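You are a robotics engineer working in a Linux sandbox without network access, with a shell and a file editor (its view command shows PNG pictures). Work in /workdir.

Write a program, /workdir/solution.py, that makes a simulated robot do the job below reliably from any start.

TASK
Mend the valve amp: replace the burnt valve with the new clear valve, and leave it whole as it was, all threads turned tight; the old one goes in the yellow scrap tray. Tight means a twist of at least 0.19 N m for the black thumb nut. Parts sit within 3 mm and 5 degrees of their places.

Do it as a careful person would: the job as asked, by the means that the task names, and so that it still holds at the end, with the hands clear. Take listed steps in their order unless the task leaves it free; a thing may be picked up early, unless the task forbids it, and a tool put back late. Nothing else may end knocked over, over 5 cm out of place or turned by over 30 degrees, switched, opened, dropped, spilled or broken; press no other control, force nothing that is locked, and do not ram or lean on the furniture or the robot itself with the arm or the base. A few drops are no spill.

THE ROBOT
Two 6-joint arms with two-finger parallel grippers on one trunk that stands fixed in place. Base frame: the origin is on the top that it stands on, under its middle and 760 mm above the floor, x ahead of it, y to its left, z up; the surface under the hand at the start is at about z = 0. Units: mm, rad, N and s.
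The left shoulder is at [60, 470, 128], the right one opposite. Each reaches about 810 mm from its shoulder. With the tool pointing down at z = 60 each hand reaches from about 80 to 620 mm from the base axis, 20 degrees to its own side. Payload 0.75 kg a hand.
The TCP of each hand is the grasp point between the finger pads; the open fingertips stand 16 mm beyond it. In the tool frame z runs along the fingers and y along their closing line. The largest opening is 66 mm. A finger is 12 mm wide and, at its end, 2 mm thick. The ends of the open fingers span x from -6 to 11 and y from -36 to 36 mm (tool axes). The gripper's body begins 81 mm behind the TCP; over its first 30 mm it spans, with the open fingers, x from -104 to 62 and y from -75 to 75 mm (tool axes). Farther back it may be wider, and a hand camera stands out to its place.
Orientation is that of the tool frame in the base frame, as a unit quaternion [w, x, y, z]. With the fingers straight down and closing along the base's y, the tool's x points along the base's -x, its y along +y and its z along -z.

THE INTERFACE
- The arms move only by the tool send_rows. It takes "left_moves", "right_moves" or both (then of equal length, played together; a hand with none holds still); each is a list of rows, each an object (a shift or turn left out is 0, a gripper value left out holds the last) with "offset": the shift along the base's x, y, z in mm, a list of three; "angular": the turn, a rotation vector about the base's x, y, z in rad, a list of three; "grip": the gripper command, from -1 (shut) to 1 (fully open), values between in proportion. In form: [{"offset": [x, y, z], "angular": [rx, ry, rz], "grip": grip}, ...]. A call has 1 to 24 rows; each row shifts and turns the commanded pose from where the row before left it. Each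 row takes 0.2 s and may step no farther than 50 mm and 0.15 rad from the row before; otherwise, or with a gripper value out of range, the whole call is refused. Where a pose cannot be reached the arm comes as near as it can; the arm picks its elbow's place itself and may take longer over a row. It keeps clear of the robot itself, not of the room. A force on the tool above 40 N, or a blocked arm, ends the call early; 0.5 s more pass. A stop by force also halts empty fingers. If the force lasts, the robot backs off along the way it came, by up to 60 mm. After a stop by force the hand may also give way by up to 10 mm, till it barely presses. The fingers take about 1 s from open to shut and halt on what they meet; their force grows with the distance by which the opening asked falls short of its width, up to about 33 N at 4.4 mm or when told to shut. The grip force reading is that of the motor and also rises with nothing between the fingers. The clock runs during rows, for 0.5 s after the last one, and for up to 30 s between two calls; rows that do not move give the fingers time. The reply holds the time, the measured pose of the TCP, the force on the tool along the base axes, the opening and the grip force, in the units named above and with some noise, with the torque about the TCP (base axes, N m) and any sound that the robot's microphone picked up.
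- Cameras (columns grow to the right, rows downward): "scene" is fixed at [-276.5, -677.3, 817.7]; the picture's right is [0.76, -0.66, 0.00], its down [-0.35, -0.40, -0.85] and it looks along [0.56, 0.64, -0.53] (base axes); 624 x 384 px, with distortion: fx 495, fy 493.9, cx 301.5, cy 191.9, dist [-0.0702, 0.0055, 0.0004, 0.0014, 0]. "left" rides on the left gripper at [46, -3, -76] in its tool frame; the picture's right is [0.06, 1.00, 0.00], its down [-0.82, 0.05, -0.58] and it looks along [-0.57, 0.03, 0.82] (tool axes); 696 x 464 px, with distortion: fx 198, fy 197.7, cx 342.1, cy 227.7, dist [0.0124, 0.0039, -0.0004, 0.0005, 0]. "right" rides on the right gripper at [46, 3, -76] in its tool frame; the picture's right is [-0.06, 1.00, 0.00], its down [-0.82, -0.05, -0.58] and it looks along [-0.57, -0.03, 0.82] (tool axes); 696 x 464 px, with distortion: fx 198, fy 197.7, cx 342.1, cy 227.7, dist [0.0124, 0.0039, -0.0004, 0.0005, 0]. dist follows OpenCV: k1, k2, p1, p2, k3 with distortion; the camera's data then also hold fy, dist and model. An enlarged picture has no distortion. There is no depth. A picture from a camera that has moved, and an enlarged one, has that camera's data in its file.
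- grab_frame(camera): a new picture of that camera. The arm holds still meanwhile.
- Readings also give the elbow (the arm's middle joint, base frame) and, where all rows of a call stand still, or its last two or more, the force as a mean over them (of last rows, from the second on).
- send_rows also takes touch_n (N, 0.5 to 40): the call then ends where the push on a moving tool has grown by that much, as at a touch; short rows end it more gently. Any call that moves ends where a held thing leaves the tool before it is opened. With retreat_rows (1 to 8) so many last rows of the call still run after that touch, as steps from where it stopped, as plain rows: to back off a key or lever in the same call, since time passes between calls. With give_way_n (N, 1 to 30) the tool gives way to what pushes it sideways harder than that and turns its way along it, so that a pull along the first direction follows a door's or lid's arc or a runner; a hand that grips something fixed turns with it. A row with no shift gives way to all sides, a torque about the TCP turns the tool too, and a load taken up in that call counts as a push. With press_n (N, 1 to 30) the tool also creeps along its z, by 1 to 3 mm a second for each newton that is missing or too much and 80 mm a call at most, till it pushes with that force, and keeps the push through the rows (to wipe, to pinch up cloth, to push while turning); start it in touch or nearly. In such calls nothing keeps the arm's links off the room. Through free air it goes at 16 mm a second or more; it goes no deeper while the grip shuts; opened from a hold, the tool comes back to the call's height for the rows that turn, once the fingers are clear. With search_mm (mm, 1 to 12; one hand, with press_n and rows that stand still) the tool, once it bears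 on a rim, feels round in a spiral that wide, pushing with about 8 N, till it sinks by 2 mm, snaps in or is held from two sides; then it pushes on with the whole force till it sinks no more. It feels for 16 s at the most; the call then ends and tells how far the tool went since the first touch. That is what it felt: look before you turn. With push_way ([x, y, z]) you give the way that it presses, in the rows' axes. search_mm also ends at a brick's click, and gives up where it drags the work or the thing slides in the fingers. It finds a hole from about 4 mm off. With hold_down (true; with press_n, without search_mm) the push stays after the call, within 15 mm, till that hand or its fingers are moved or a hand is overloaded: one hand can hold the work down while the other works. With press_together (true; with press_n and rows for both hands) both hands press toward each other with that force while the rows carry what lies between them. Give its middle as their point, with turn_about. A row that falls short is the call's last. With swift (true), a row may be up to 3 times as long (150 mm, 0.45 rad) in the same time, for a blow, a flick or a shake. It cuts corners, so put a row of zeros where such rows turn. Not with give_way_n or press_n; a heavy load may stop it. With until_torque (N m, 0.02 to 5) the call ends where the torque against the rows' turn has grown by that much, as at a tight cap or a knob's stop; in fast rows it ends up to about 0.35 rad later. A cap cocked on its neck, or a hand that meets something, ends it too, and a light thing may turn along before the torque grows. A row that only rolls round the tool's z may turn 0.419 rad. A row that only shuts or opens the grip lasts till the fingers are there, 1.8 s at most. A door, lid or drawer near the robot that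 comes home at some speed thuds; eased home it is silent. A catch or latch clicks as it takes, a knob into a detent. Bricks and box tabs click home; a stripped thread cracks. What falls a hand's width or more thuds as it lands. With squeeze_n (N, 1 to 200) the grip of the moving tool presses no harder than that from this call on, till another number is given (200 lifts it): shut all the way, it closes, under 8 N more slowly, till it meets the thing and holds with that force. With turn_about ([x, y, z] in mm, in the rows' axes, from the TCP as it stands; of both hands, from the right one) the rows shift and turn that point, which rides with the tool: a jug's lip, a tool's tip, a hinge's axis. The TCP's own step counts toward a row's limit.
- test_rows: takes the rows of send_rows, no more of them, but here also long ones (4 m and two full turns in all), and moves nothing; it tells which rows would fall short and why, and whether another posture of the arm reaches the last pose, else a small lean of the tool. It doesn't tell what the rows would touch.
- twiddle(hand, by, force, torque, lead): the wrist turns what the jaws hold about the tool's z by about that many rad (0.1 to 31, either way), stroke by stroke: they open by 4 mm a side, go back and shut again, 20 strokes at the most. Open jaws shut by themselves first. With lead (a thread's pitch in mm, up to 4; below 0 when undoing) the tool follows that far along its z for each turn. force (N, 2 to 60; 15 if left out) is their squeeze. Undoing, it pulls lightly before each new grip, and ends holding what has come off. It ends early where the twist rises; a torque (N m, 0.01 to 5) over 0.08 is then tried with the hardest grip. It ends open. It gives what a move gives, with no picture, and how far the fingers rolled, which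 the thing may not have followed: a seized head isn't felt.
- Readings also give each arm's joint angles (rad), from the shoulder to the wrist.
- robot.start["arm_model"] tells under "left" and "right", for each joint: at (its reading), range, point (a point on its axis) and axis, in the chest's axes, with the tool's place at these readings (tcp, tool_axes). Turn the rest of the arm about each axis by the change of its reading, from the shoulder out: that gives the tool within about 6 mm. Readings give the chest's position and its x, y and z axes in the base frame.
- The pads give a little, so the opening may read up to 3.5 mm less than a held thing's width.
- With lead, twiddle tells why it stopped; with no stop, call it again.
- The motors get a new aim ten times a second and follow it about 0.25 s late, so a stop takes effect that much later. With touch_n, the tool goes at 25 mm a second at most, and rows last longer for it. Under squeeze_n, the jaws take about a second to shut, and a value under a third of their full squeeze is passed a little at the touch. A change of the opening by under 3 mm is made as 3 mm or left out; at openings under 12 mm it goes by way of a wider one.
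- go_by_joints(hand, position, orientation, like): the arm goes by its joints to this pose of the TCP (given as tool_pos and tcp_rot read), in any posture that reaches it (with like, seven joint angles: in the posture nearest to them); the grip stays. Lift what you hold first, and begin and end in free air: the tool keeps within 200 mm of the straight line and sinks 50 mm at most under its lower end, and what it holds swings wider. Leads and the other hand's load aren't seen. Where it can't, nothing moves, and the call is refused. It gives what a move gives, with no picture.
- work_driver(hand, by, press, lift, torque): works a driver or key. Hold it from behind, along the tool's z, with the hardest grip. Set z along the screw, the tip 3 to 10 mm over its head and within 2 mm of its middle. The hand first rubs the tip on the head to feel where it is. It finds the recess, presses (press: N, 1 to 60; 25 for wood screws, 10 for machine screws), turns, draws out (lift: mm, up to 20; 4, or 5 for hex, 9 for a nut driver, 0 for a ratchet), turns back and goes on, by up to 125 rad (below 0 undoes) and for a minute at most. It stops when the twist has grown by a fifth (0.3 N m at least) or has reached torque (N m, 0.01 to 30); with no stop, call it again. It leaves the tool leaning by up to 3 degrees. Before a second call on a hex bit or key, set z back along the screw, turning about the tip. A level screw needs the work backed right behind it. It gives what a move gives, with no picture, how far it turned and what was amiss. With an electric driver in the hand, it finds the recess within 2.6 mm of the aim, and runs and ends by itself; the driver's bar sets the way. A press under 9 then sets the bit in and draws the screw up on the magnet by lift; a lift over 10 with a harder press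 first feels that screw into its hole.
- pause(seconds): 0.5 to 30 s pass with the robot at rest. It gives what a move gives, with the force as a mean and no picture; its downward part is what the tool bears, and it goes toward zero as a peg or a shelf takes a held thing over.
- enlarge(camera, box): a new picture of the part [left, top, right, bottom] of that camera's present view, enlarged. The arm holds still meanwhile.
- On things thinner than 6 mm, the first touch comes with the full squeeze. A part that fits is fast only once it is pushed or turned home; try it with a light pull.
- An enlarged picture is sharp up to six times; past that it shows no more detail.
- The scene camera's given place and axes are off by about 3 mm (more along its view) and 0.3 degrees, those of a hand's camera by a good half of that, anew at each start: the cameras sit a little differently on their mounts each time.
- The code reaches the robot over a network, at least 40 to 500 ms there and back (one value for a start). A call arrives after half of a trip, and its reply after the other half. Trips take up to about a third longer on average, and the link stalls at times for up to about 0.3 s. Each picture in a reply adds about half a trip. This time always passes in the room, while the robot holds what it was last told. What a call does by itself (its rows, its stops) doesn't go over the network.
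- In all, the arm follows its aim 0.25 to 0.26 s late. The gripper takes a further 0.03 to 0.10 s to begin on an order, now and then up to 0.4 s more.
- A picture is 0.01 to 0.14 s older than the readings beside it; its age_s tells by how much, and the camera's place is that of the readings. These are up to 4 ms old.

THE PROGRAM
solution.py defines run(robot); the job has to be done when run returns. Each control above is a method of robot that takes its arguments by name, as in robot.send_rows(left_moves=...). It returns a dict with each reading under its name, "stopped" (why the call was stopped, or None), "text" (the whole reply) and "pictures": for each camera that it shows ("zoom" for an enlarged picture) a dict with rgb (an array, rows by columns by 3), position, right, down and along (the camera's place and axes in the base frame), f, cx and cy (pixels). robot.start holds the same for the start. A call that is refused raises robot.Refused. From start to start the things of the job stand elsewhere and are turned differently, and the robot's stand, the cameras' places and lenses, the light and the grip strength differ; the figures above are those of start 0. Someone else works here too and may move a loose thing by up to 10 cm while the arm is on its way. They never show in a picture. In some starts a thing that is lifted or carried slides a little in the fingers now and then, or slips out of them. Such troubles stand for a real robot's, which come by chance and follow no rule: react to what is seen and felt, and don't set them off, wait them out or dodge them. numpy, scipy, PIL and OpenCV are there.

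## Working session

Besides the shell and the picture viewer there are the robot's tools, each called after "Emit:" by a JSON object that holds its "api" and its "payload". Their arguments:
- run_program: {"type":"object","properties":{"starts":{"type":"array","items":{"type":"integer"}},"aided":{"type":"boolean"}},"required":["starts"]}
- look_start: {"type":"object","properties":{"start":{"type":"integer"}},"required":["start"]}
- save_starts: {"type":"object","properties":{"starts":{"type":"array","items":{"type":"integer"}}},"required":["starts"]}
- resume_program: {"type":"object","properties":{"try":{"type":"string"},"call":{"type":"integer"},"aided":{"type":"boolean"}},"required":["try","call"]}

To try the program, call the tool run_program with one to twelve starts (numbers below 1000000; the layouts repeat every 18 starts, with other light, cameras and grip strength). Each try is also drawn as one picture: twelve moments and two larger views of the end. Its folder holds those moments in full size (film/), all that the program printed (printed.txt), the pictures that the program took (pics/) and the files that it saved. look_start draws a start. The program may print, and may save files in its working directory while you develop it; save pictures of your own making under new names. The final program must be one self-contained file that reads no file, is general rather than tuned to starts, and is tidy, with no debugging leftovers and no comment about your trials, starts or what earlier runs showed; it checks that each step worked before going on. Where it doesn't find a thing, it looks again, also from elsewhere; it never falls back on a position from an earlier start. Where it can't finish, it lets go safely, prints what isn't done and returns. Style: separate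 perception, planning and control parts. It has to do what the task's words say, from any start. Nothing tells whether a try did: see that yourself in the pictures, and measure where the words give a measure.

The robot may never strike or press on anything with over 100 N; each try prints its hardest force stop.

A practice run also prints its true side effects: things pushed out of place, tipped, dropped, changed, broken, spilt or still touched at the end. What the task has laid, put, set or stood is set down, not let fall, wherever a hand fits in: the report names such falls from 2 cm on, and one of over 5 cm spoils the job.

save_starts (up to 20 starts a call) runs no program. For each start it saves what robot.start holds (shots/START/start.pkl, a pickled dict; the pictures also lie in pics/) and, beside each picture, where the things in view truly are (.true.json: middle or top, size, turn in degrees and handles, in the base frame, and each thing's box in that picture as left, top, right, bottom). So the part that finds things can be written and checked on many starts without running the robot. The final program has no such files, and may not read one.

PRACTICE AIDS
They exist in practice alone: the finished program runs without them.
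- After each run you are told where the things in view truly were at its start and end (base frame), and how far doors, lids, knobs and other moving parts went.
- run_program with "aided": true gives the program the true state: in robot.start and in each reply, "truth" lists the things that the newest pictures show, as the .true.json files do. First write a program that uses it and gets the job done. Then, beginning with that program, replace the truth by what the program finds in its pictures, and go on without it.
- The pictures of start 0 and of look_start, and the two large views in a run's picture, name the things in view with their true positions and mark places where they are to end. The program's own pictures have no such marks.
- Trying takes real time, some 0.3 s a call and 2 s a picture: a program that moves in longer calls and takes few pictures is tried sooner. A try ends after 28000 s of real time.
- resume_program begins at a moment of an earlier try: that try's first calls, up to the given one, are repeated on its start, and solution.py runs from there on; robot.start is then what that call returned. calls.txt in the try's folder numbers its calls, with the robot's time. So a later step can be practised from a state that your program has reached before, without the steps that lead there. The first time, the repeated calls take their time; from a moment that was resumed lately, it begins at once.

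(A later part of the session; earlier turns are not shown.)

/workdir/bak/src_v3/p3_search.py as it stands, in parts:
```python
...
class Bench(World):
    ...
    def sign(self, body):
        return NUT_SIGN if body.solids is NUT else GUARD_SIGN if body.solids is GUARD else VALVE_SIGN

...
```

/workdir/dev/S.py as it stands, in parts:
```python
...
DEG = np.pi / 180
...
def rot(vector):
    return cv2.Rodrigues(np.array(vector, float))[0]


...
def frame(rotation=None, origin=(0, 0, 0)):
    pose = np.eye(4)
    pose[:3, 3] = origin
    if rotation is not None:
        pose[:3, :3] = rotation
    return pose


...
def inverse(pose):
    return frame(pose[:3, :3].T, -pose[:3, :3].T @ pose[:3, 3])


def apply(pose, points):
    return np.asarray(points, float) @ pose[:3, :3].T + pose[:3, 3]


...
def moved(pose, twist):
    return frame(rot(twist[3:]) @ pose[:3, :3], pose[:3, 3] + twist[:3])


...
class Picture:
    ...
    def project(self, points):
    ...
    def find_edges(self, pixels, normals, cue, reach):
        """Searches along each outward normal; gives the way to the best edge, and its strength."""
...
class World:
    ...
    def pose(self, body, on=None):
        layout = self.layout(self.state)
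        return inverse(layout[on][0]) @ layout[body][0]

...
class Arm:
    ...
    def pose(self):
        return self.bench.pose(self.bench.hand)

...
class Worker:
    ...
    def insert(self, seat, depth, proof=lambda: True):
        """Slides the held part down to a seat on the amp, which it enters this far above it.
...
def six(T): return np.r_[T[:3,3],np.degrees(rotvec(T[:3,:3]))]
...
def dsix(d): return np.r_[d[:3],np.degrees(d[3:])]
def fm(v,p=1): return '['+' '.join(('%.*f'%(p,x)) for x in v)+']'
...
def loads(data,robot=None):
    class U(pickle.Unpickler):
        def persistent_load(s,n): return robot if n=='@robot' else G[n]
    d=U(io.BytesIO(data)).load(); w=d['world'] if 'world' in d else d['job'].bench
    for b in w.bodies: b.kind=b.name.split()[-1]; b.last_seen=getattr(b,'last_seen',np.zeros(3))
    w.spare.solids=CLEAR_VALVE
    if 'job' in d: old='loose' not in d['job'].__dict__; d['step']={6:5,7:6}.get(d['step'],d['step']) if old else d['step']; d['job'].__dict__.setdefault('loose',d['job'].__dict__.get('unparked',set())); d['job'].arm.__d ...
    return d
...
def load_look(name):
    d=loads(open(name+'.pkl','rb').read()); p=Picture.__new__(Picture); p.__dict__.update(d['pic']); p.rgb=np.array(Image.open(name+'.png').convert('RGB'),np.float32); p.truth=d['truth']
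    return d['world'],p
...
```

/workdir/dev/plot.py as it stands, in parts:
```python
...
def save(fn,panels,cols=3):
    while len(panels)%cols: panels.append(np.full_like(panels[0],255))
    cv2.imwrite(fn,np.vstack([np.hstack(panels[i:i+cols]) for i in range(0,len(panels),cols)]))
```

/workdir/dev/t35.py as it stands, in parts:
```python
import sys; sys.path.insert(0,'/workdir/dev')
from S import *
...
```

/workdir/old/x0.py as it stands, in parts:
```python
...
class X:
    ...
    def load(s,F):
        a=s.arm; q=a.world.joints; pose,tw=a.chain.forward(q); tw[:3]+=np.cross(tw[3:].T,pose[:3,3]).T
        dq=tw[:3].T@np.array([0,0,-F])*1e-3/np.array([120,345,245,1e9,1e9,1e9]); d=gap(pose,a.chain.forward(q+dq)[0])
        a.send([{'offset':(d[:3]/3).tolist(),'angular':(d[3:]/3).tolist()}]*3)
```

View /workdir/v/a.png

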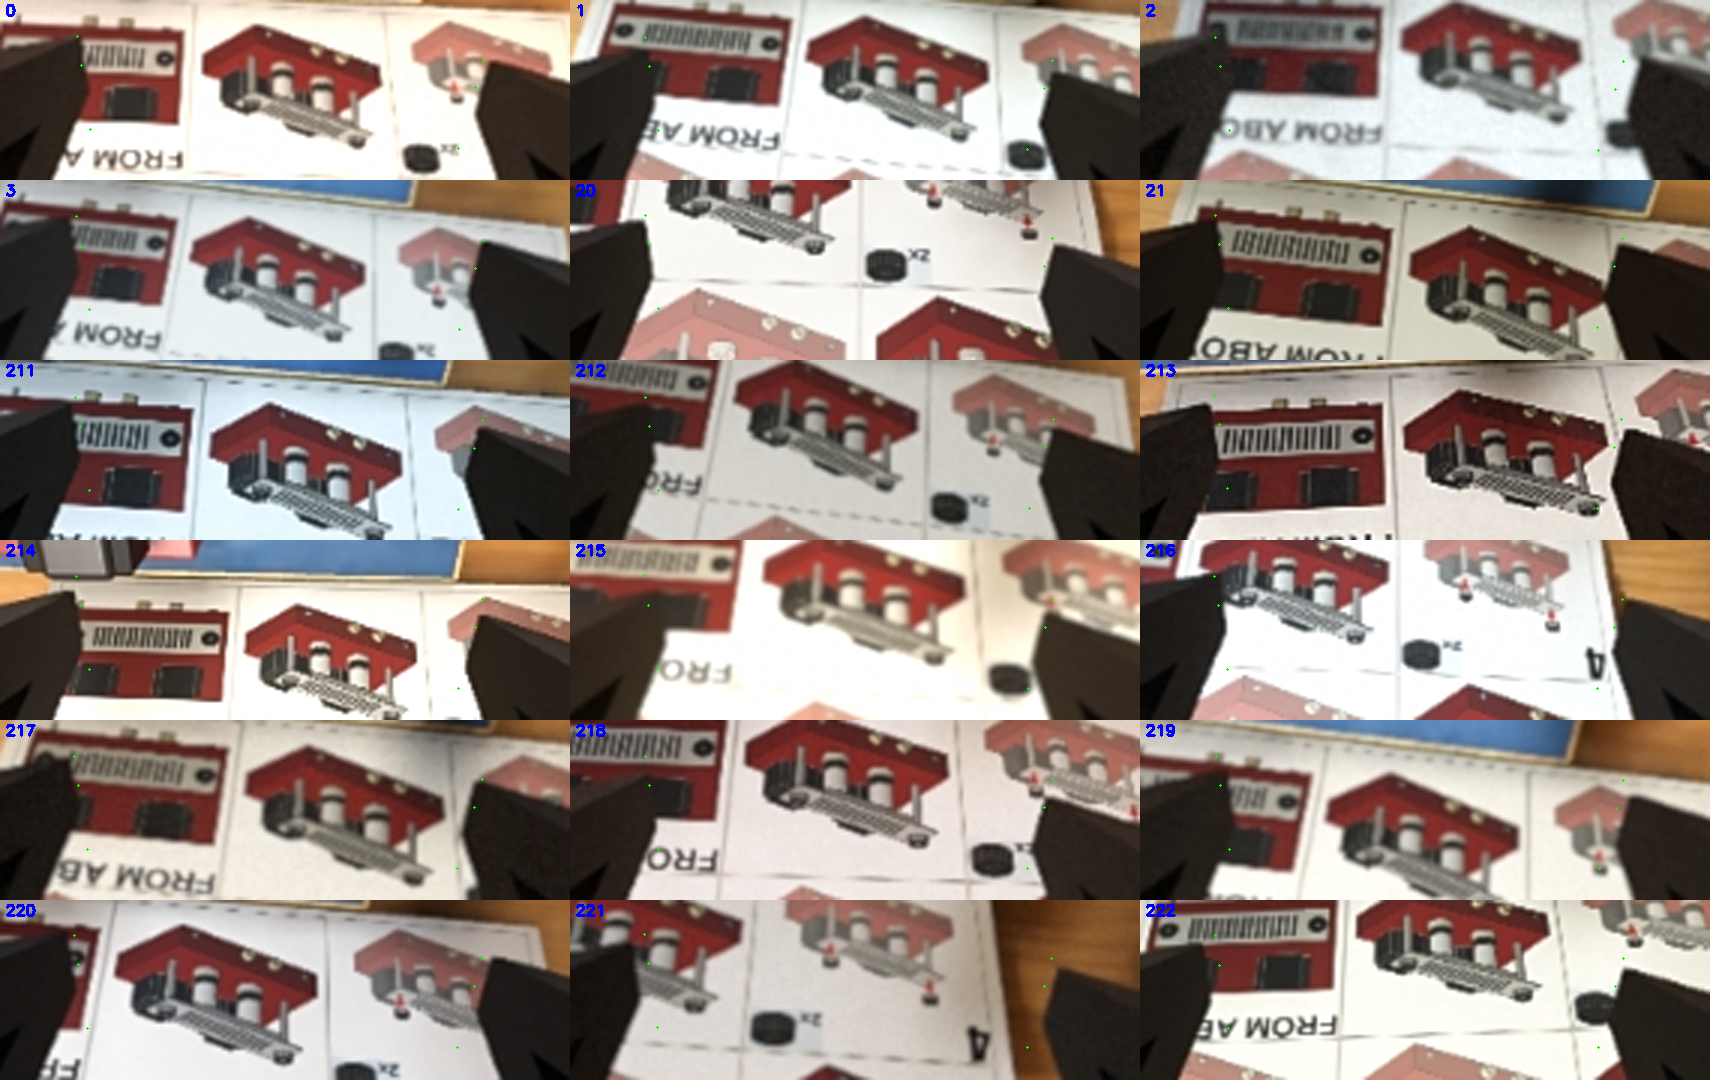

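```bash
cd /workdir && for d in runs/*; do n=$(ls $d 2>/dev/null | grep -c "^L.*pkl"); [ $n -gt 30 ] && echo -n "$(basename $d):$n "; done; nproc; cat > dev/t36.py <<'E'
import sys; sys.path.insert(0,'/workdir/dev')
from S import *
ims=[]
for f in ['L005','L026']:
    w,p=load_look('/workdir/runs/057_start106/'+f); print(w.opening,six(w.pose(w.camera,w.hand)))
    x0,y0,k=100,160,3
    im=cv2.resize(((p.rgb[y0:430,x0:620]/255)**.55*255).astype(np.uint8),None,fx=k,fy=k,interpolation=cv2.INTER_CUBIC)
    for x in range(x0,620,20):
        for y in range(y0,430,20): cv2.circle(im,(int((x-x0+.5)*k),int((y-y0+.5)*k)),1,(0,255,0),-1)
        cv2.putText(im,str(x),(int((x-x0)*k),12),0,.4,(0,0,255),1)
    for y in range(y0,430,20): cv2.putText(im,str(y),(0,int((y-y0)*k)+4),0,.4,(0,255,255),1)
    ims.append(im)
Image.fromarray(np.vstack(ims)).save('/workdir/v/a.png')
E
python dev/t36.py
```

```text
021_start0:32 022_start0:38 023_start0:32 025_start0:42 025_start2:42 027_start0:39 029_start0:35 030_start3:101 030_start4:104 030_start5:104 030_start6:101 030_start7:104 030_start8:101 031_start10:32 031_start11:101 031_start12:104 031_start13:101 031_start14:65 031_start15:110 031_start16:104 031_start17:59 031_start40:101 031_start9:107 032_start0:457 033_start10:110 033_start14:107 033_start17:104 034_start17:38 036_start101:123 036_start102:106 036_start103:109 036_start104:110 036_start105:104 036_start106:113 036_start107:116 036_start108:107 037_start17:34 038_start105:97 039_start102:113 039_start109:117 039_start110:104 039_start111:104 039_start112:164 039_start113:129 039_start114:140 039_start115:107 040_start115:32 041_start115:118 042_start115:45 044_start203:109 045_start101:500 045_start102:56 045_start103:409 047_start103:73 048_start101:60 049_start101:79 050_start103:102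 051_start103:49 055_start115:371 057_start105:162 057_start106:171 057_start107:85 057_start108:106 061_start107:68 2
66.0 [ 44.74  -2.54 -76.3  -27.99 -26.58  83.73]Traceback (most recent call last):
  File "/workdir/dev/t36.py", line 5, in <module>
    w,p=load_look('/workdir/runs/057_start106/'+f); print(w.opening,six(w.pose(w.camera,w.hand)))
        ~~~~~~~~~^^^^^^^^^^^^^^^^^^^^^^^^^^^^^^^^^
  File "/workdir/dev/S.py", line 2102, in load_look
    d=loads(open(name+'.pkl','rb').read()); p=Picture.__new__(Picture); p.__dict__.update(d['pic']); p.rgb=np.array(Image.open(name+'.png').convert('RGB'),np.float32); p.truth=d['truth']
            ~~~~^^^^^^^^^^^^^^^^^^
FileNotFoundError: [Errno 2] No such file or directory: '/workdir/runs/057_start106/L026.pkl'
```

View /workdir/v/a.png

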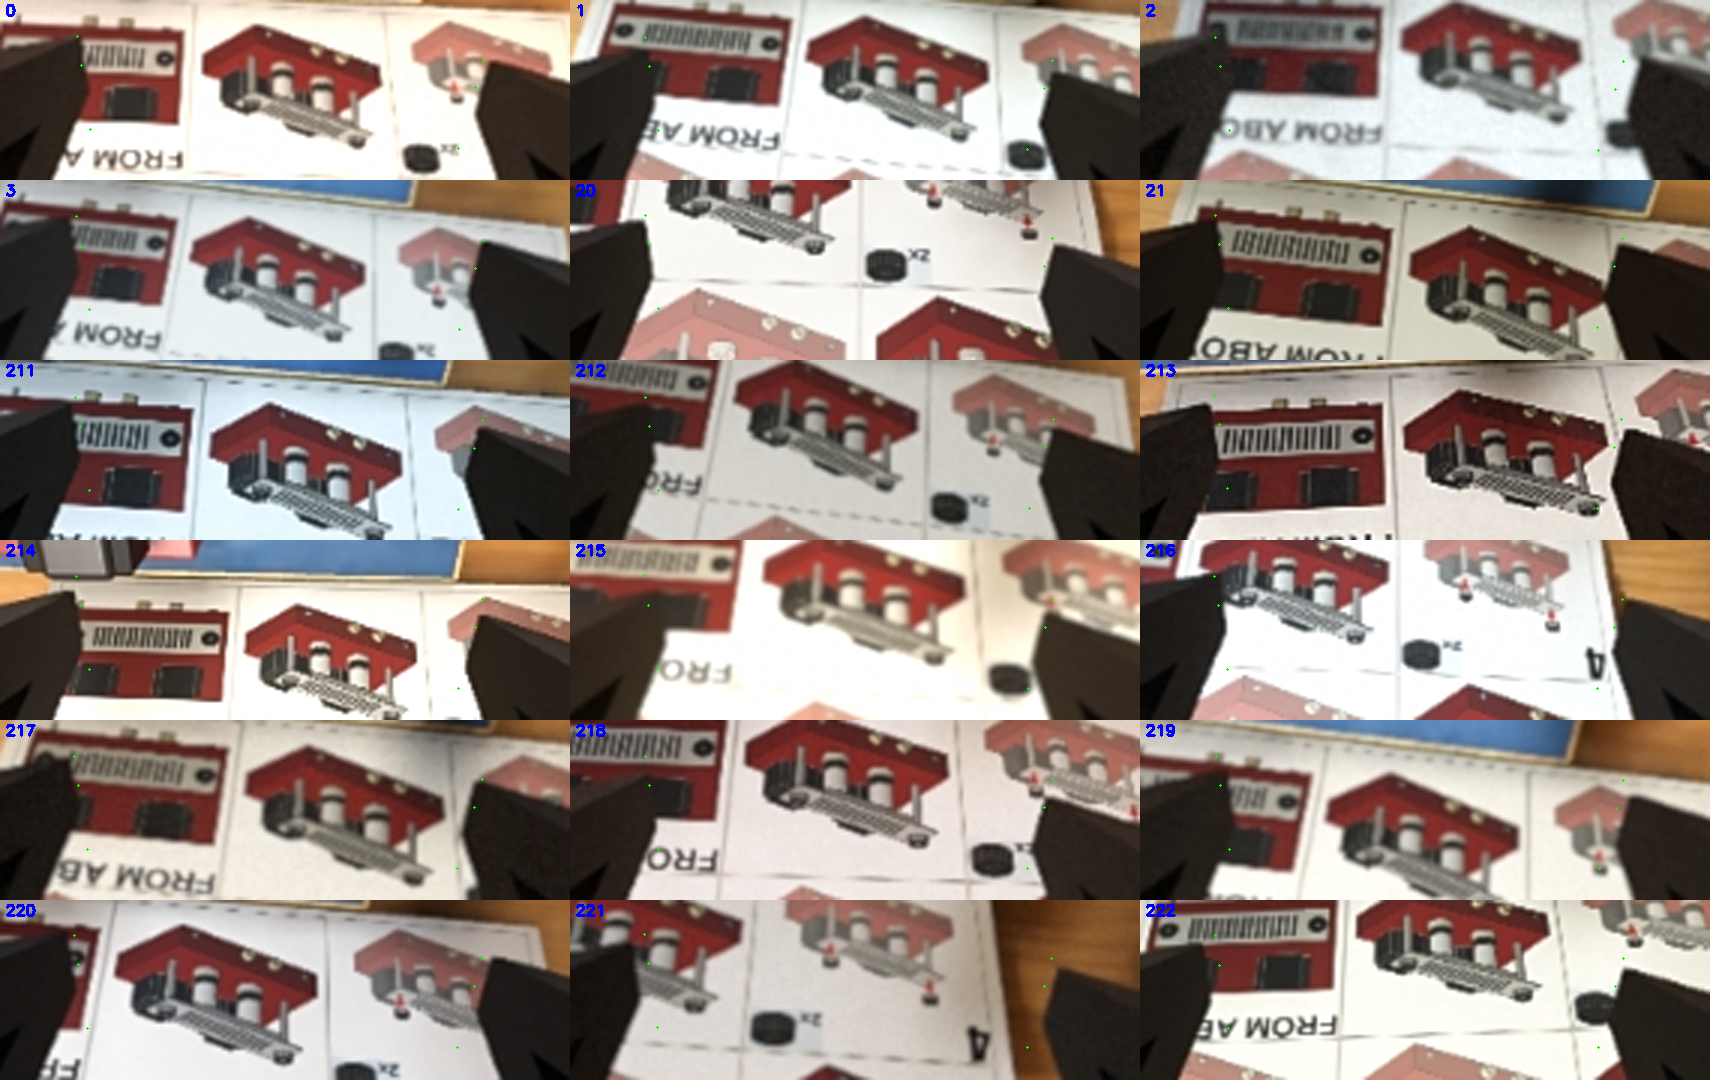

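```bash
cd /workdir && ls runs/030_start3/L0[0-2]*.pkl | tr '\n' ' '; sed -i "s#for f in \['L005','L026'\]#import glob\nfs=sorted(glob.glob('/workdir/runs/030_start3/L*.pkl'))\nfor f in [fs[0],fs[4]]#; s#'/workdir/runs/057_start106/'+f#f[:-4]#" dev/t36.py; python dev/t36.py
```

```text
runs/030_start3/L004d.pkl runs/030_start3/L007.pkl runs/030_start3/L008.pkl runs/030_start3/L011.pkl runs/030_start3/L014.pkl runs/030_start3/L023.pkl runs/030_start3/L029.pkl 66.1 [ 44.82  -2.78 -76.27 -27.99 -26.51  83.59]
50.1 [ 44.63  -2.77 -76.18 -28.02 -26.53  83.58]
```

View /workdir/v/a.png

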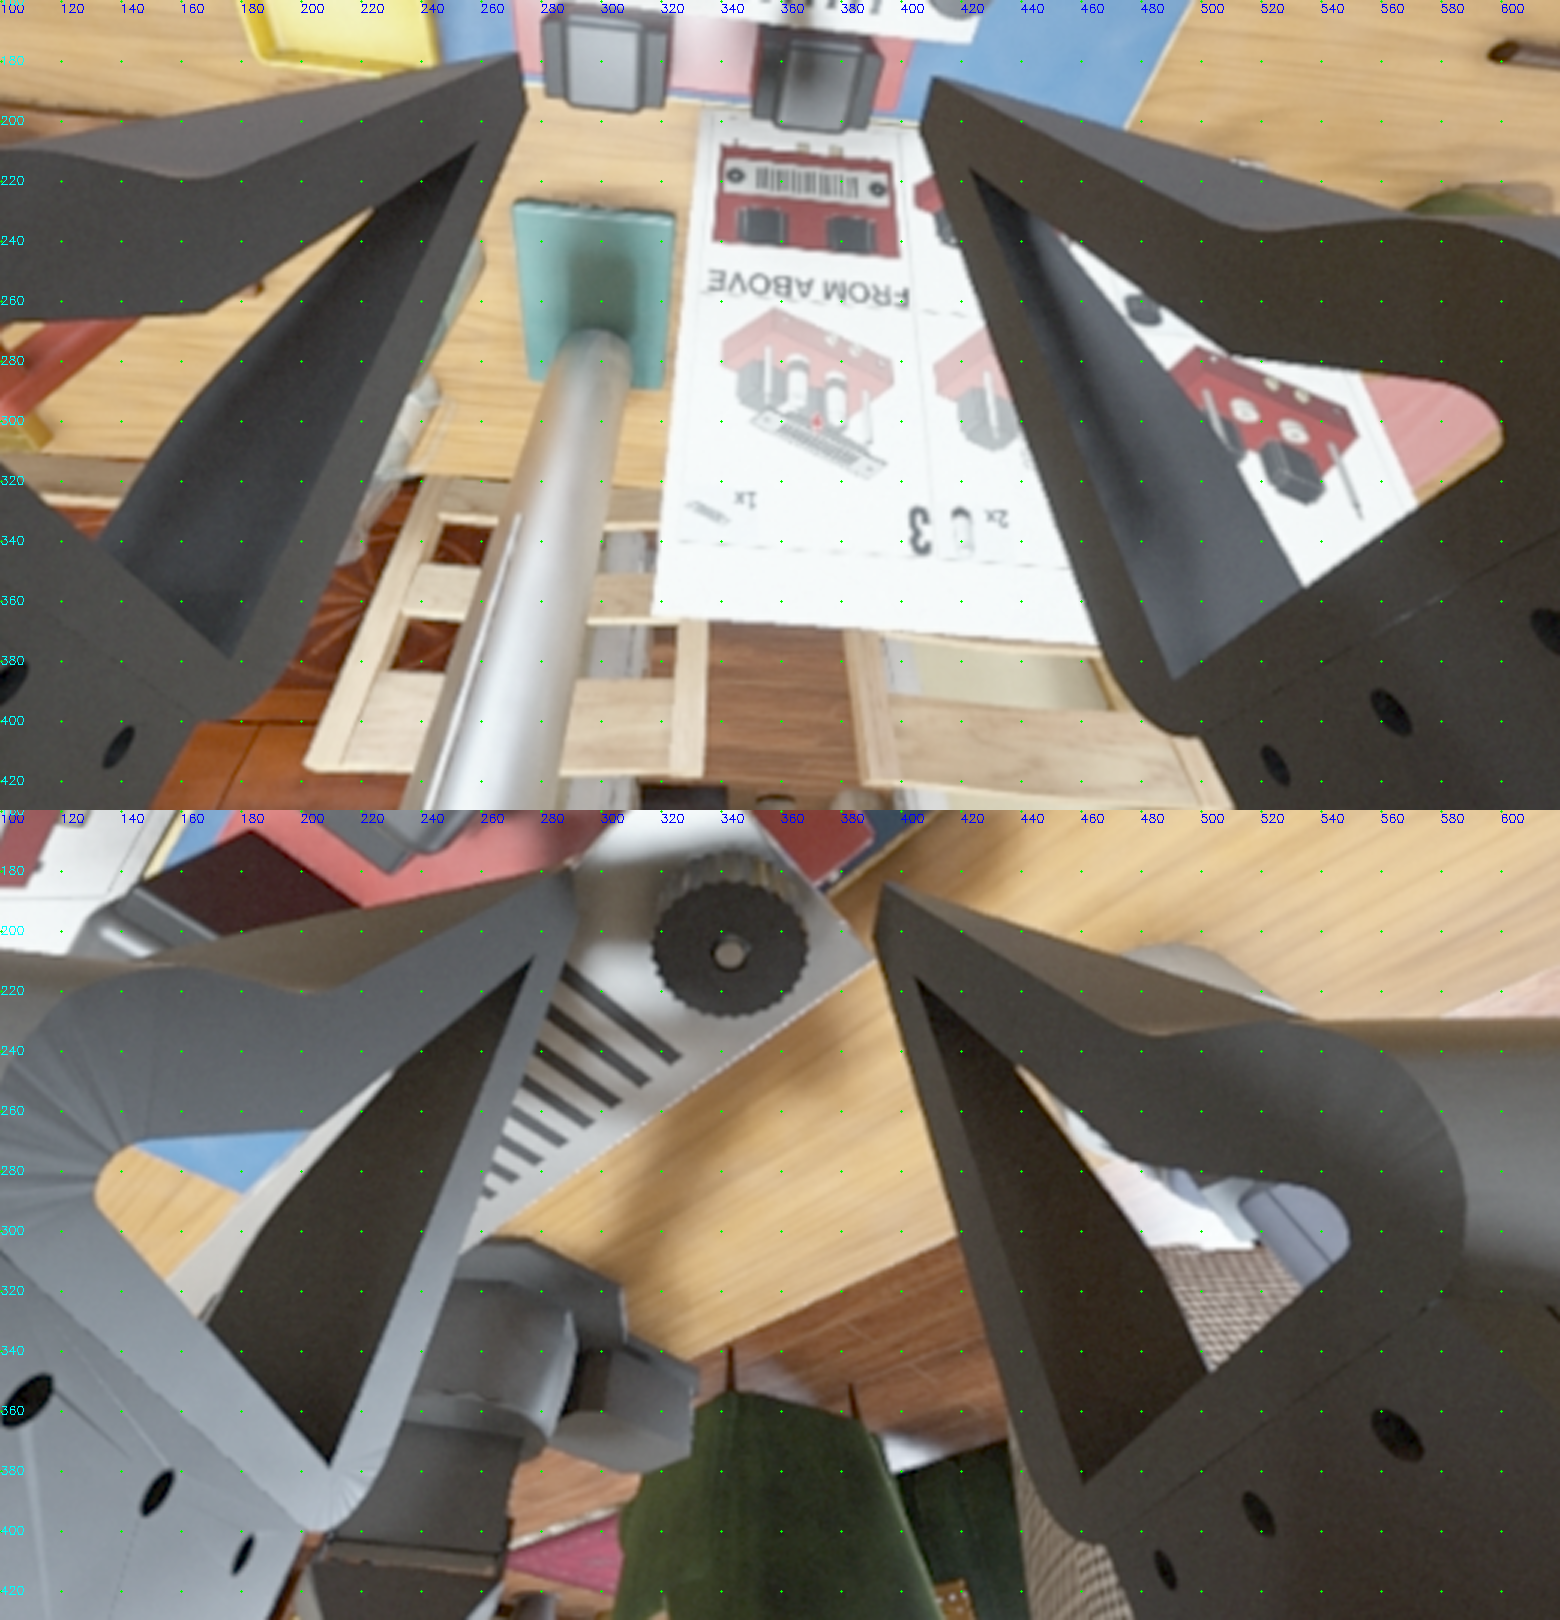

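```bash
cd /workdir && cat > dev/t37.py <<'E'
# collect pictures with an empty open hand, per start
import sys; sys.path.insert(0,'/workdir/dev')
from S import *
import glob,os
out={}
for d in sorted(glob.glob('/workdir/runs/0[345]*')):
    fs=sorted(glob.glob(d+'/L*.pkl')); st=int(d.split('start')[1])
    if len(fs)<95 or len(fs)>175 or st in out or not fs[0].endswith('L004d.pkl'): continue
    got={}; last=None
    for f in fs:
        try: dd=loads(open(f,'rb').read())
        except Exception as e: print(f,e); break
        w=dd['world']; last=w
        if dd['pic']['focal'][0]>300 or w.held: continue
        k=int(round(w.opening/2)*2)
        if k in(66,50,46,40): got.setdefault(k,[]).append((f[:-4],w.opening))
    if last is None: continue
    sel=[x for k,v in got.items() for x in [v[i] for i in sorted(set(np.linspace(0,len(v)-1,3).astype(int)))]]
    c=last.camera; out[st]=dict(pics=sel,seat=c.seat,final=last.pose(c,last.hand),sd=np.sqrt(np.diag(last.cov[c.slot,c.slot])))
    print(st,len(sel),fm(six(out[st]['final'])),fm(dsix(out[st]['sd']),2))
pickle.dump(out,open('/tmp/fing.pkl','wb'))
E
python dev/t37.py
```

```text
3 12 [44.9 -2.6 -76.7 -28.2 -26.5 83.6] [0.21 0.22 0.27 0.05 0.12 0.16]
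4 12 [45.4 -2.0 -77.2 -28.0 -26.5 83.5] [0.21 0.23 0.27 0.05 0.12 0.16]
5 12 [47.3 -3.8 -76.7 -28.2 -26.6 83.6] [0.21 0.22 0.27 0.05 0.12 0.16]
6 12 [45.0 -4.5 -76.8 -28.3 -26.4 83.8] [0.21 0.22 0.27 0.05 0.12 0.16]
7 12 [45.4 -4.1 -76.9 -28.3 -26.6 83.6] [0.21 0.22 0.27 0.05 0.12 0.16]
8 12 [47.0 -4.0 -76.2 -28.5 -26.5 83.6] [0.21 0.22 0.27 0.05 0.12 0.16]
11 12 [48.3 -3.8 -76.8 -28.3 -26.4 83.7] [0.22 0.22 0.27 0.05 0.12 0.16]
12 12 [46.6 -3.2 -76.2 -28.3 -26.4 83.6] [0.21 0.22 0.27 0.05 0.12 0.16]
13 12 [46.8 -2.8 -77.1 -28.2 -26.8 83.4] [0.21 0.22 0.27 0.05 0.12 0.16]
15 12 [46.9 -3.1 -77.4 -28.3 -26.4 83.6] [0.21 0.22 0.27 0.05 0.12 0.16]
16 12 [44.9 -2.8 -76.8 -28.1 -26.7 83.6] [0.21 0.22 0.27 0.05 0.12 0.16]
40 12 [47.6 -2.9 -76.5 -28.3 -26.5 83.8] [0.21 0.22 0.27 0.05 0.12 0.16]
9 12 [46.8 -2.2 -77.3 -28.1 -26.5 83.6] [0.21 0.22 0.27 0.05 0.12 0.16]
10 12 [46.6 -2.9 -76.5 -28.3 -26.5 83.7] [0.21 0.22 0.27 0.05 0.12 0.16]
14 12 [46.3 -2.7 -77.0 -28.3 -26.5 83.7] [0.21 0.22 0.26 0.05 0.12 0.16]
17 12 [50.0 -2.2 -77.0 -28.3 -26.4 83.6] [0.22 0.22 0.26 0.05 0.12 0.16]
101 12 [47.7 -4.5 -77.2 -28.1 -26.4 83.6] [0.21 0.21 0.26 0.05 0.12 0.16]
102 12 [47.6 -2.2 -77.1 -28.3 -26.4 83.6] [0.25 0.31 0.40 0.06 0.12 0.16]
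103 12 [47.6 -3.2 -77.0 -28.1 -26.5 83.6] [0.21 0.22 0.26 0.05 0.12 0.16]
104 12 [47.5 -2.9 -77.6 -28.1 -26.5 83.5] [0.21 0.22 0.26 0.05 0.12 0.16]
105 12 [48.9 -3.5 -76.7 -28.2 -26.6 83.6] [0.22 0.22 0.26 0.05 0.12 0.16]
106 12 [47.0 -3.3 -76.7 -28.3 -26.5 83.8] [0.21 0.22 0.26 0.05 0.12 0.16]
107 12 [46.8 -2.9 -77.2 -28.1 -26.3 83.6] [0.21 0.22 0.26 0.05 0.12 0.16]
108 12 [45.5 -3.7 -76.9 -28.2 -26.6 83.7] [0.21 0.22 0.26 0.05 0.12 0.16]
109 12 [48.7 -1.2 -77.1 -28.1 -26.5 83.5] [0.17 0.24 0.32 0.05 0.10 0.14]
110 12 [47.4 -2.2 -76.6 -28.0 -26.4 83.8] [0.18 0.26 0.35 0.05 0.11 0.14]
111 12 [45.3 -4.7 -76.2 -28.3 -26.3 83.7] [0.17 0.26 0.35 0.05 0.11 0.14]
112 12 [46.3 -1.9 -76.5 -28.1 -26.6 83.5] [0.17 0.25 0.33 0.05 0.11 0.14]
113 12 [45.2 -1.3 -77.0 -28.2 -26.5 83.6] [0.17 0.25 0.33 0.05 0.11 0.14]
114 12 [45.8 -2.9 -76.9 -28.1 -26.6 83.6] [0.17 0.26 0.35 0.05 0.11 0.14]
115 12 [45.3 -2.0 -76.2 -28.3 -26.4 83.6] [0.17 0.26 0.35 0.05 0.11 0.14]
203 12 [46.1 -3.3 -77.7 -28.1 -26.4 83.7] [0.18 0.26 0.35 0.05 0.11 0.14]
```

```bash
cd /workdir && cat > dev/t38.py <<'E'
import sys; sys.path.insert(0,'/workdir/dev')
from S import *
from scipy.optimize import least_squares
D=pickle.load(open('/tmp/fing.pkl','rb'))
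NOM=frame(rot(np.radians([-28.08,-26.46,83.6])),(46.7,-2.85,-76.6))
for st,d in D.items(): d['p']=[(load_look(f)[1],o) for f,o in d['pics']]
P0=D[3]['p'][0][0]
def ray(uv,M):
    x=cv2.undistortPoints(np.array([[uv]],float),np.array([[198,0,342.1],[0,197.7,227.7],[0,0,1]]),P0.dist)[0,0]
    return M[:3,3],M[:3,:3]@np.r_[x,1]
def tri(obs):
    A=[];b=[]
    for uv,side,op in obs:
        o,d=ray(uv,D[3]['final']); m=np.array([1,side,1]); o=o*m-(0,op/2,0); d=d*m/norm(d)
        N=np.eye(3)-np.outer(d,d); A.append(N); b.append(N@o)
    return np.linalg.lstsq(np.vstack(A),np.concatenate(b),rcond=None)[0]
top=tri([((271,178),-1,66),((289,179),-1,50),((410,185),1,66),((394,184),1,50)])
bot=tri([((274,196),-1,66),((291,197),-1,50),((406,202),1,66),((391,201),1,50)])
be=tri([((195,378),-1,66),((228,378),-1,50),((466,380),1,66),((438,382),1,50)])
ae=tri([((110,209),-1,66),((150,210),-1,50),((570,230),1,66),((532,228),1,50)])
print(top,bot,be,ae)
L=np.array([[top,ae],[bot,be],[top,bot]])
SH=[np.linspace(.08,.9,22),np.linspace(.06,.95,26),np.linspace(.25,.75,3)]
def pts(L,op):
    P=[];T=[]
    for side in(-1,1):
        for (a,b),s in zip(L,SH):
            P.append((a+s[:,None]*(b-a)+(0,op/2,0))*(1,side,1)); 
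            T.append(np.tile((b-a)/norm(b-a)*(1,side,1),(len(s),1)))
    return np.vstack(P),np.vstack(T)
SG=np.concatenate([np.full(len(s),g*side) for side in(-1,1) for s,g in zip(SH,(1,-1,-1))])
def match(L,M,p,op,reach):
    P,T=pts(L,op); I=inverse(M); u=p.project(apply(I,P)); t=p.project(apply(I,P+T*.1))-u
    n=t[:,::-1]*(1,-1)*SG[:,None]; n/=norm(n,axis=1,keepdims=True)
    way,s=p.find_edges(u,n,'dark',reach); return u+way[:,None]*n,n,s>.06
def res(L,M,op,m): return np.sum((P0.project(apply(inverse(M),pts(L,op)[0]))-m[0])*m[1],1)*m[2]
SD=np.array([1.5,1.5,1.5,.2*DEG,.2*DEG,.2*DEG])
def rob(r,s): return np.sign(r)*np.sqrt(np.log1p((r/s)**2))
def fit(L,ps,x=None,reaches=(20,11,6,3,2)):
    x=np.zeros(6) if x is None else x
    for reach in reaches:
        ms=[match(L,moved(NOM,x),p,o,reach) for p,o in ps]
        x=least_squares(lambda x: np.concatenate([rob(res(L,moved(NOM,x),o,m),max(reach/6,.4))/2 for (p,o),m in zip(ps,ms)]+[x/SD]),x,x_scale=SD,max_nfev=12).x
    return x,ms
if __name__=='__main__':
  X={}
  for it in range(4):
    MS={}
    for st,d in D.items(): X[st],MS[st]=fit(L,d['p'],X.get(st),(20,11,6,3) if it==0 else (4,2))
    S=list(D); 
    def f(v):
        Lv=v[:18].reshape(3,2,3); r=[]
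        for i,st in enumerate(S):
            x=v[18+6*i:24+6*i]; M=moved(NOM,x); r+=[rob(res(Lv,M,o,m),.5)/3 for (p,o),m in zip(D[st]['p'],MS[st])]+[x/SD]
        d=L[:,1]-L[:,0]; r.append(np.einsum('ijk,ik->ij',Lv-L,d/norm(d,axis=1,keepdims=True)).ravel()*10)
        return np.concatenate(r)
    from scipy.sparse import lil_matrix
    n=12*len(SG)+6; J=lil_matrix((n*len(S)+6,18+6*len(S))); J[:,:18]=1
    for i in range(len(S)): J[i*n:(i+1)*n,18+6*i:24+6*i]=1
    from scipy.optimize._numdiff import approx_derivative
    v=np.r_[L.ravel(),np.concatenate([X[s] for s in S])]
    for k in range(5):
        r=f(v); Jm=approx_derivative(f,v,method='2-point',abs_step=1e-6,sparsity=J).toarray(); st=-np.linalg.lstsq(Jm,r,rcond=None)[0]
        for a in(1,.5,.2,0):
            if (f(v+a*st)**2).sum()<=(r**2).sum(): v=v+a*st; break
    L=v[:18].reshape(3,2,3); X={s:v[18+6*i:24+6*i] for i,s in enumerate(S)}
    R=np.array([np.where(m[2],res(L,moved(NOM,X[s]),o,m),np.nan) for s in S for (p,o),m in zip(D[s]['p'],MS[s])])
    print(it,L.reshape(3,6),'found',np.isfinite(R).mean(),'med',np.nanmedian(abs(R)),flush=True)
  print(np.nanmedian(R,0))
  for s in S: print(s,fm(six(moved(NOM,X[s])),2),fm(D[s]['final'][:3,3]-moved(NOM,X[s])[:3,3],2))
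  pickle.dump((L,X),open('/tmp/fingL.pkl','wb'))
E
time python dev/t38.py
```

```text
[ 6.96  1.24 16.71] [-1.6   0.71 14.62] [-22.42   4.68 -55.35] [ 21.92  15.28 -41.16]
0 [[  8.1    1.69  17.12  20.54  22.88 -39.66]
 [ -1.68   0.05  14.61 -26.04   6.68 -54.17]
 [  7.28   0.02  15.74  -1.66  -0.18  15.13]] found 0.9262918709150327 med 0.10608457688900597
1 [[  7.92   2.06  17.22  19.52  25.24 -39.01]
 [ -1.81   0.13  14.67 -26.52   6.96 -53.98]
 [  7.27   0.03  15.83  -1.7   -0.05  15.61]] found 0.9139093137254902 med 0.10314757261603631
2 [[  7.88   2.16  17.25  19.49  25.29 -38.99]
 [ -1.83   0.13  14.67 -26.53   6.96 -53.97]
 [  7.27   0.04  15.85  -1.7   -0.07  15.56]] found 0.9140114379084967 med 0.10223267959049237
3 [[  7.88   2.16  17.25  19.49  25.29 -38.99]
 [ -1.83   0.13  14.67 -26.53   6.96 -53.97]
 [  7.27   0.03  15.85  -1.7   -0.07  15.56]] found 0.9141135620915033 med 0.10251595156889201
[-0.08 -0.08 -0.06 -0.06 -0.07 -0.08 -0.04 -0.04 -0.06 -0.05 -0.05 -0.06 -0.06 -0.04 -0.04 -0.02 -0.03 -0.03 -0.03 -0.04  0.04  0.19  0.04  0.02  0.02  0.03  0.04  0.05
  0.03  0.02  0.04  0.01 -0.    0.   -0.03 -0.03 -0.02 -0.02 -0.04 -0.04 -0.06 -0.05 -0.03 -0.03 -0.05 -0.05 -0.06 -0.05  0.07  0.04  0.02  0.17  0.1   0.1   0.1   0.07
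  0.07  0.08  0.06  0.07  0.06  0.06  0.05  0.04  0.03  0.01 -0.04 -0.05 -0.05 -0.08 -0.09 -0.    0.19 -0.04 -0.05 -0.04 -0.05 -0.04 -0.03 -0.01 -0.01  0.   -0.01  0.
  0.02  0.02  0.03  0.03  0.02  0.03  0.03  0.03  0.01  0.02  0.03  0.05  0.05  0.06  0.05 -0.03 -0.03 -0.01]
3 [44.92 -2.73 -75.36 -28.29 -26.32 83.65] [-0.06 0.12 -1.39]
4 [45.22 -2.19 -75.46 -28.02 -26.36 83.48] [0.17 0.14 -1.71]
5 [47.20 -3.95 -73.02 -28.16 -26.37 83.58] [0.08 0.11 -3.73]
6 [44.89 -4.62 -74.95 -28.33 -26.27 83.70] [0.11 0.16 -1.85]
7 [45.29 -4.31 -75.12 -28.25 -26.36 83.39] [0.14 0.25 -1.78]
8 [47.00 -4.09 -74.98 -28.41 -26.33 83.62] [0.02 0.13 -1.25]
11 [48.37 -4.00 -77.58 -28.25 -26.21 83.57] [-0.04 0.19 0.74]
12 [46.62 -3.34 -74.89 -28.27 -26.24 83.53] [-0.02 0.17 -1.34]
13 [46.89 -2.99 -77.29 -28.24 -26.59 83.37] [-0.08 0.21 0.19]
15 [47.00 -3.07 -79.68 -28.32 -26.29 83.68] [-0.05 0.02 2.23]
16 [44.93 -2.98 -77.08 -28.18 -26.55 83.54] [-0.07 0.15 0.30]
40 [47.44 -3.09 -75.18 -28.27 -26.24 83.56] [0.16 0.17 -1.36]
9 [46.69 -2.39 -77.48 -28.14 -26.28 83.47] [0.11 0.19 0.15]
10 [46.59 -3.20 -74.52 -28.34 -26.31 83.47] [0.05 0.31 -2.03]
14 [46.46 -2.73 -77.57 -28.32 -26.40 83.80] [-0.15 0.07 0.54]
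17 [50.02 -2.35 -77.48 -28.23 -26.22 83.65] [0.01 0.10 0.50]
101 [47.80 -4.67 -78.36 -28.13 -26.29 83.60] [-0.06 0.18 1.17]
102 [47.48 -2.16 -78.15 -28.24 -26.29 83.59] [0.15 -0.01 1.06]
103 [47.74 -3.48 -78.03 -28.13 -26.39 83.54] [-0.14 0.24 1.01]
104 [47.62 -3.01 -77.83 -28.18 -26.27 83.49] [-0.08 0.07 0.23]
105 [48.85 -3.70 -75.40 -28.17 -26.34 83.56] [0.09 0.19 -1.28]
106 [47.00 -3.62 -76.33 -28.33 -26.27 83.61] [0.02 0.32 -0.34]
107 [46.96 -3.13 -77.39 -28.12 -26.21 83.61] [-0.18 0.20 0.19]
108 [45.39 -3.89 -76.53 -28.20 -26.42 83.58] [0.08 0.17 -0.41]
109 [48.73 -1.44 -78.54 -28.20 -26.30 83.51] [-0.06 0.22 1.48]
110 [47.40 -2.54 -78.11 -28.12 -26.21 83.55] [0.04 0.31 1.48]
111 [45.34 -4.72 -75.70 -28.28 -26.25 83.69] [0.00 0.03 -0.50]
112 [46.42 -2.08 -76.63 -28.17 -26.41 83.54] [-0.08 0.18 0.15]
113 [45.14 -1.49 -76.30 -28.26 -26.27 83.51] [0.10 0.20 -0.66]
114 [45.74 -3.04 -77.01 -28.12 -26.41 83.48] [0.10 0.17 0.08]
115 [45.41 -2.18 -75.54 -28.30 -26.30 83.69] [-0.09 0.15 -0.63]
203 [45.85 -3.44 -77.80 -28.17 -26.23 83.60] [0.26 0.13 0.10]
real	1m21.483s
user	1m21.097s
sys	0m3.285s
```

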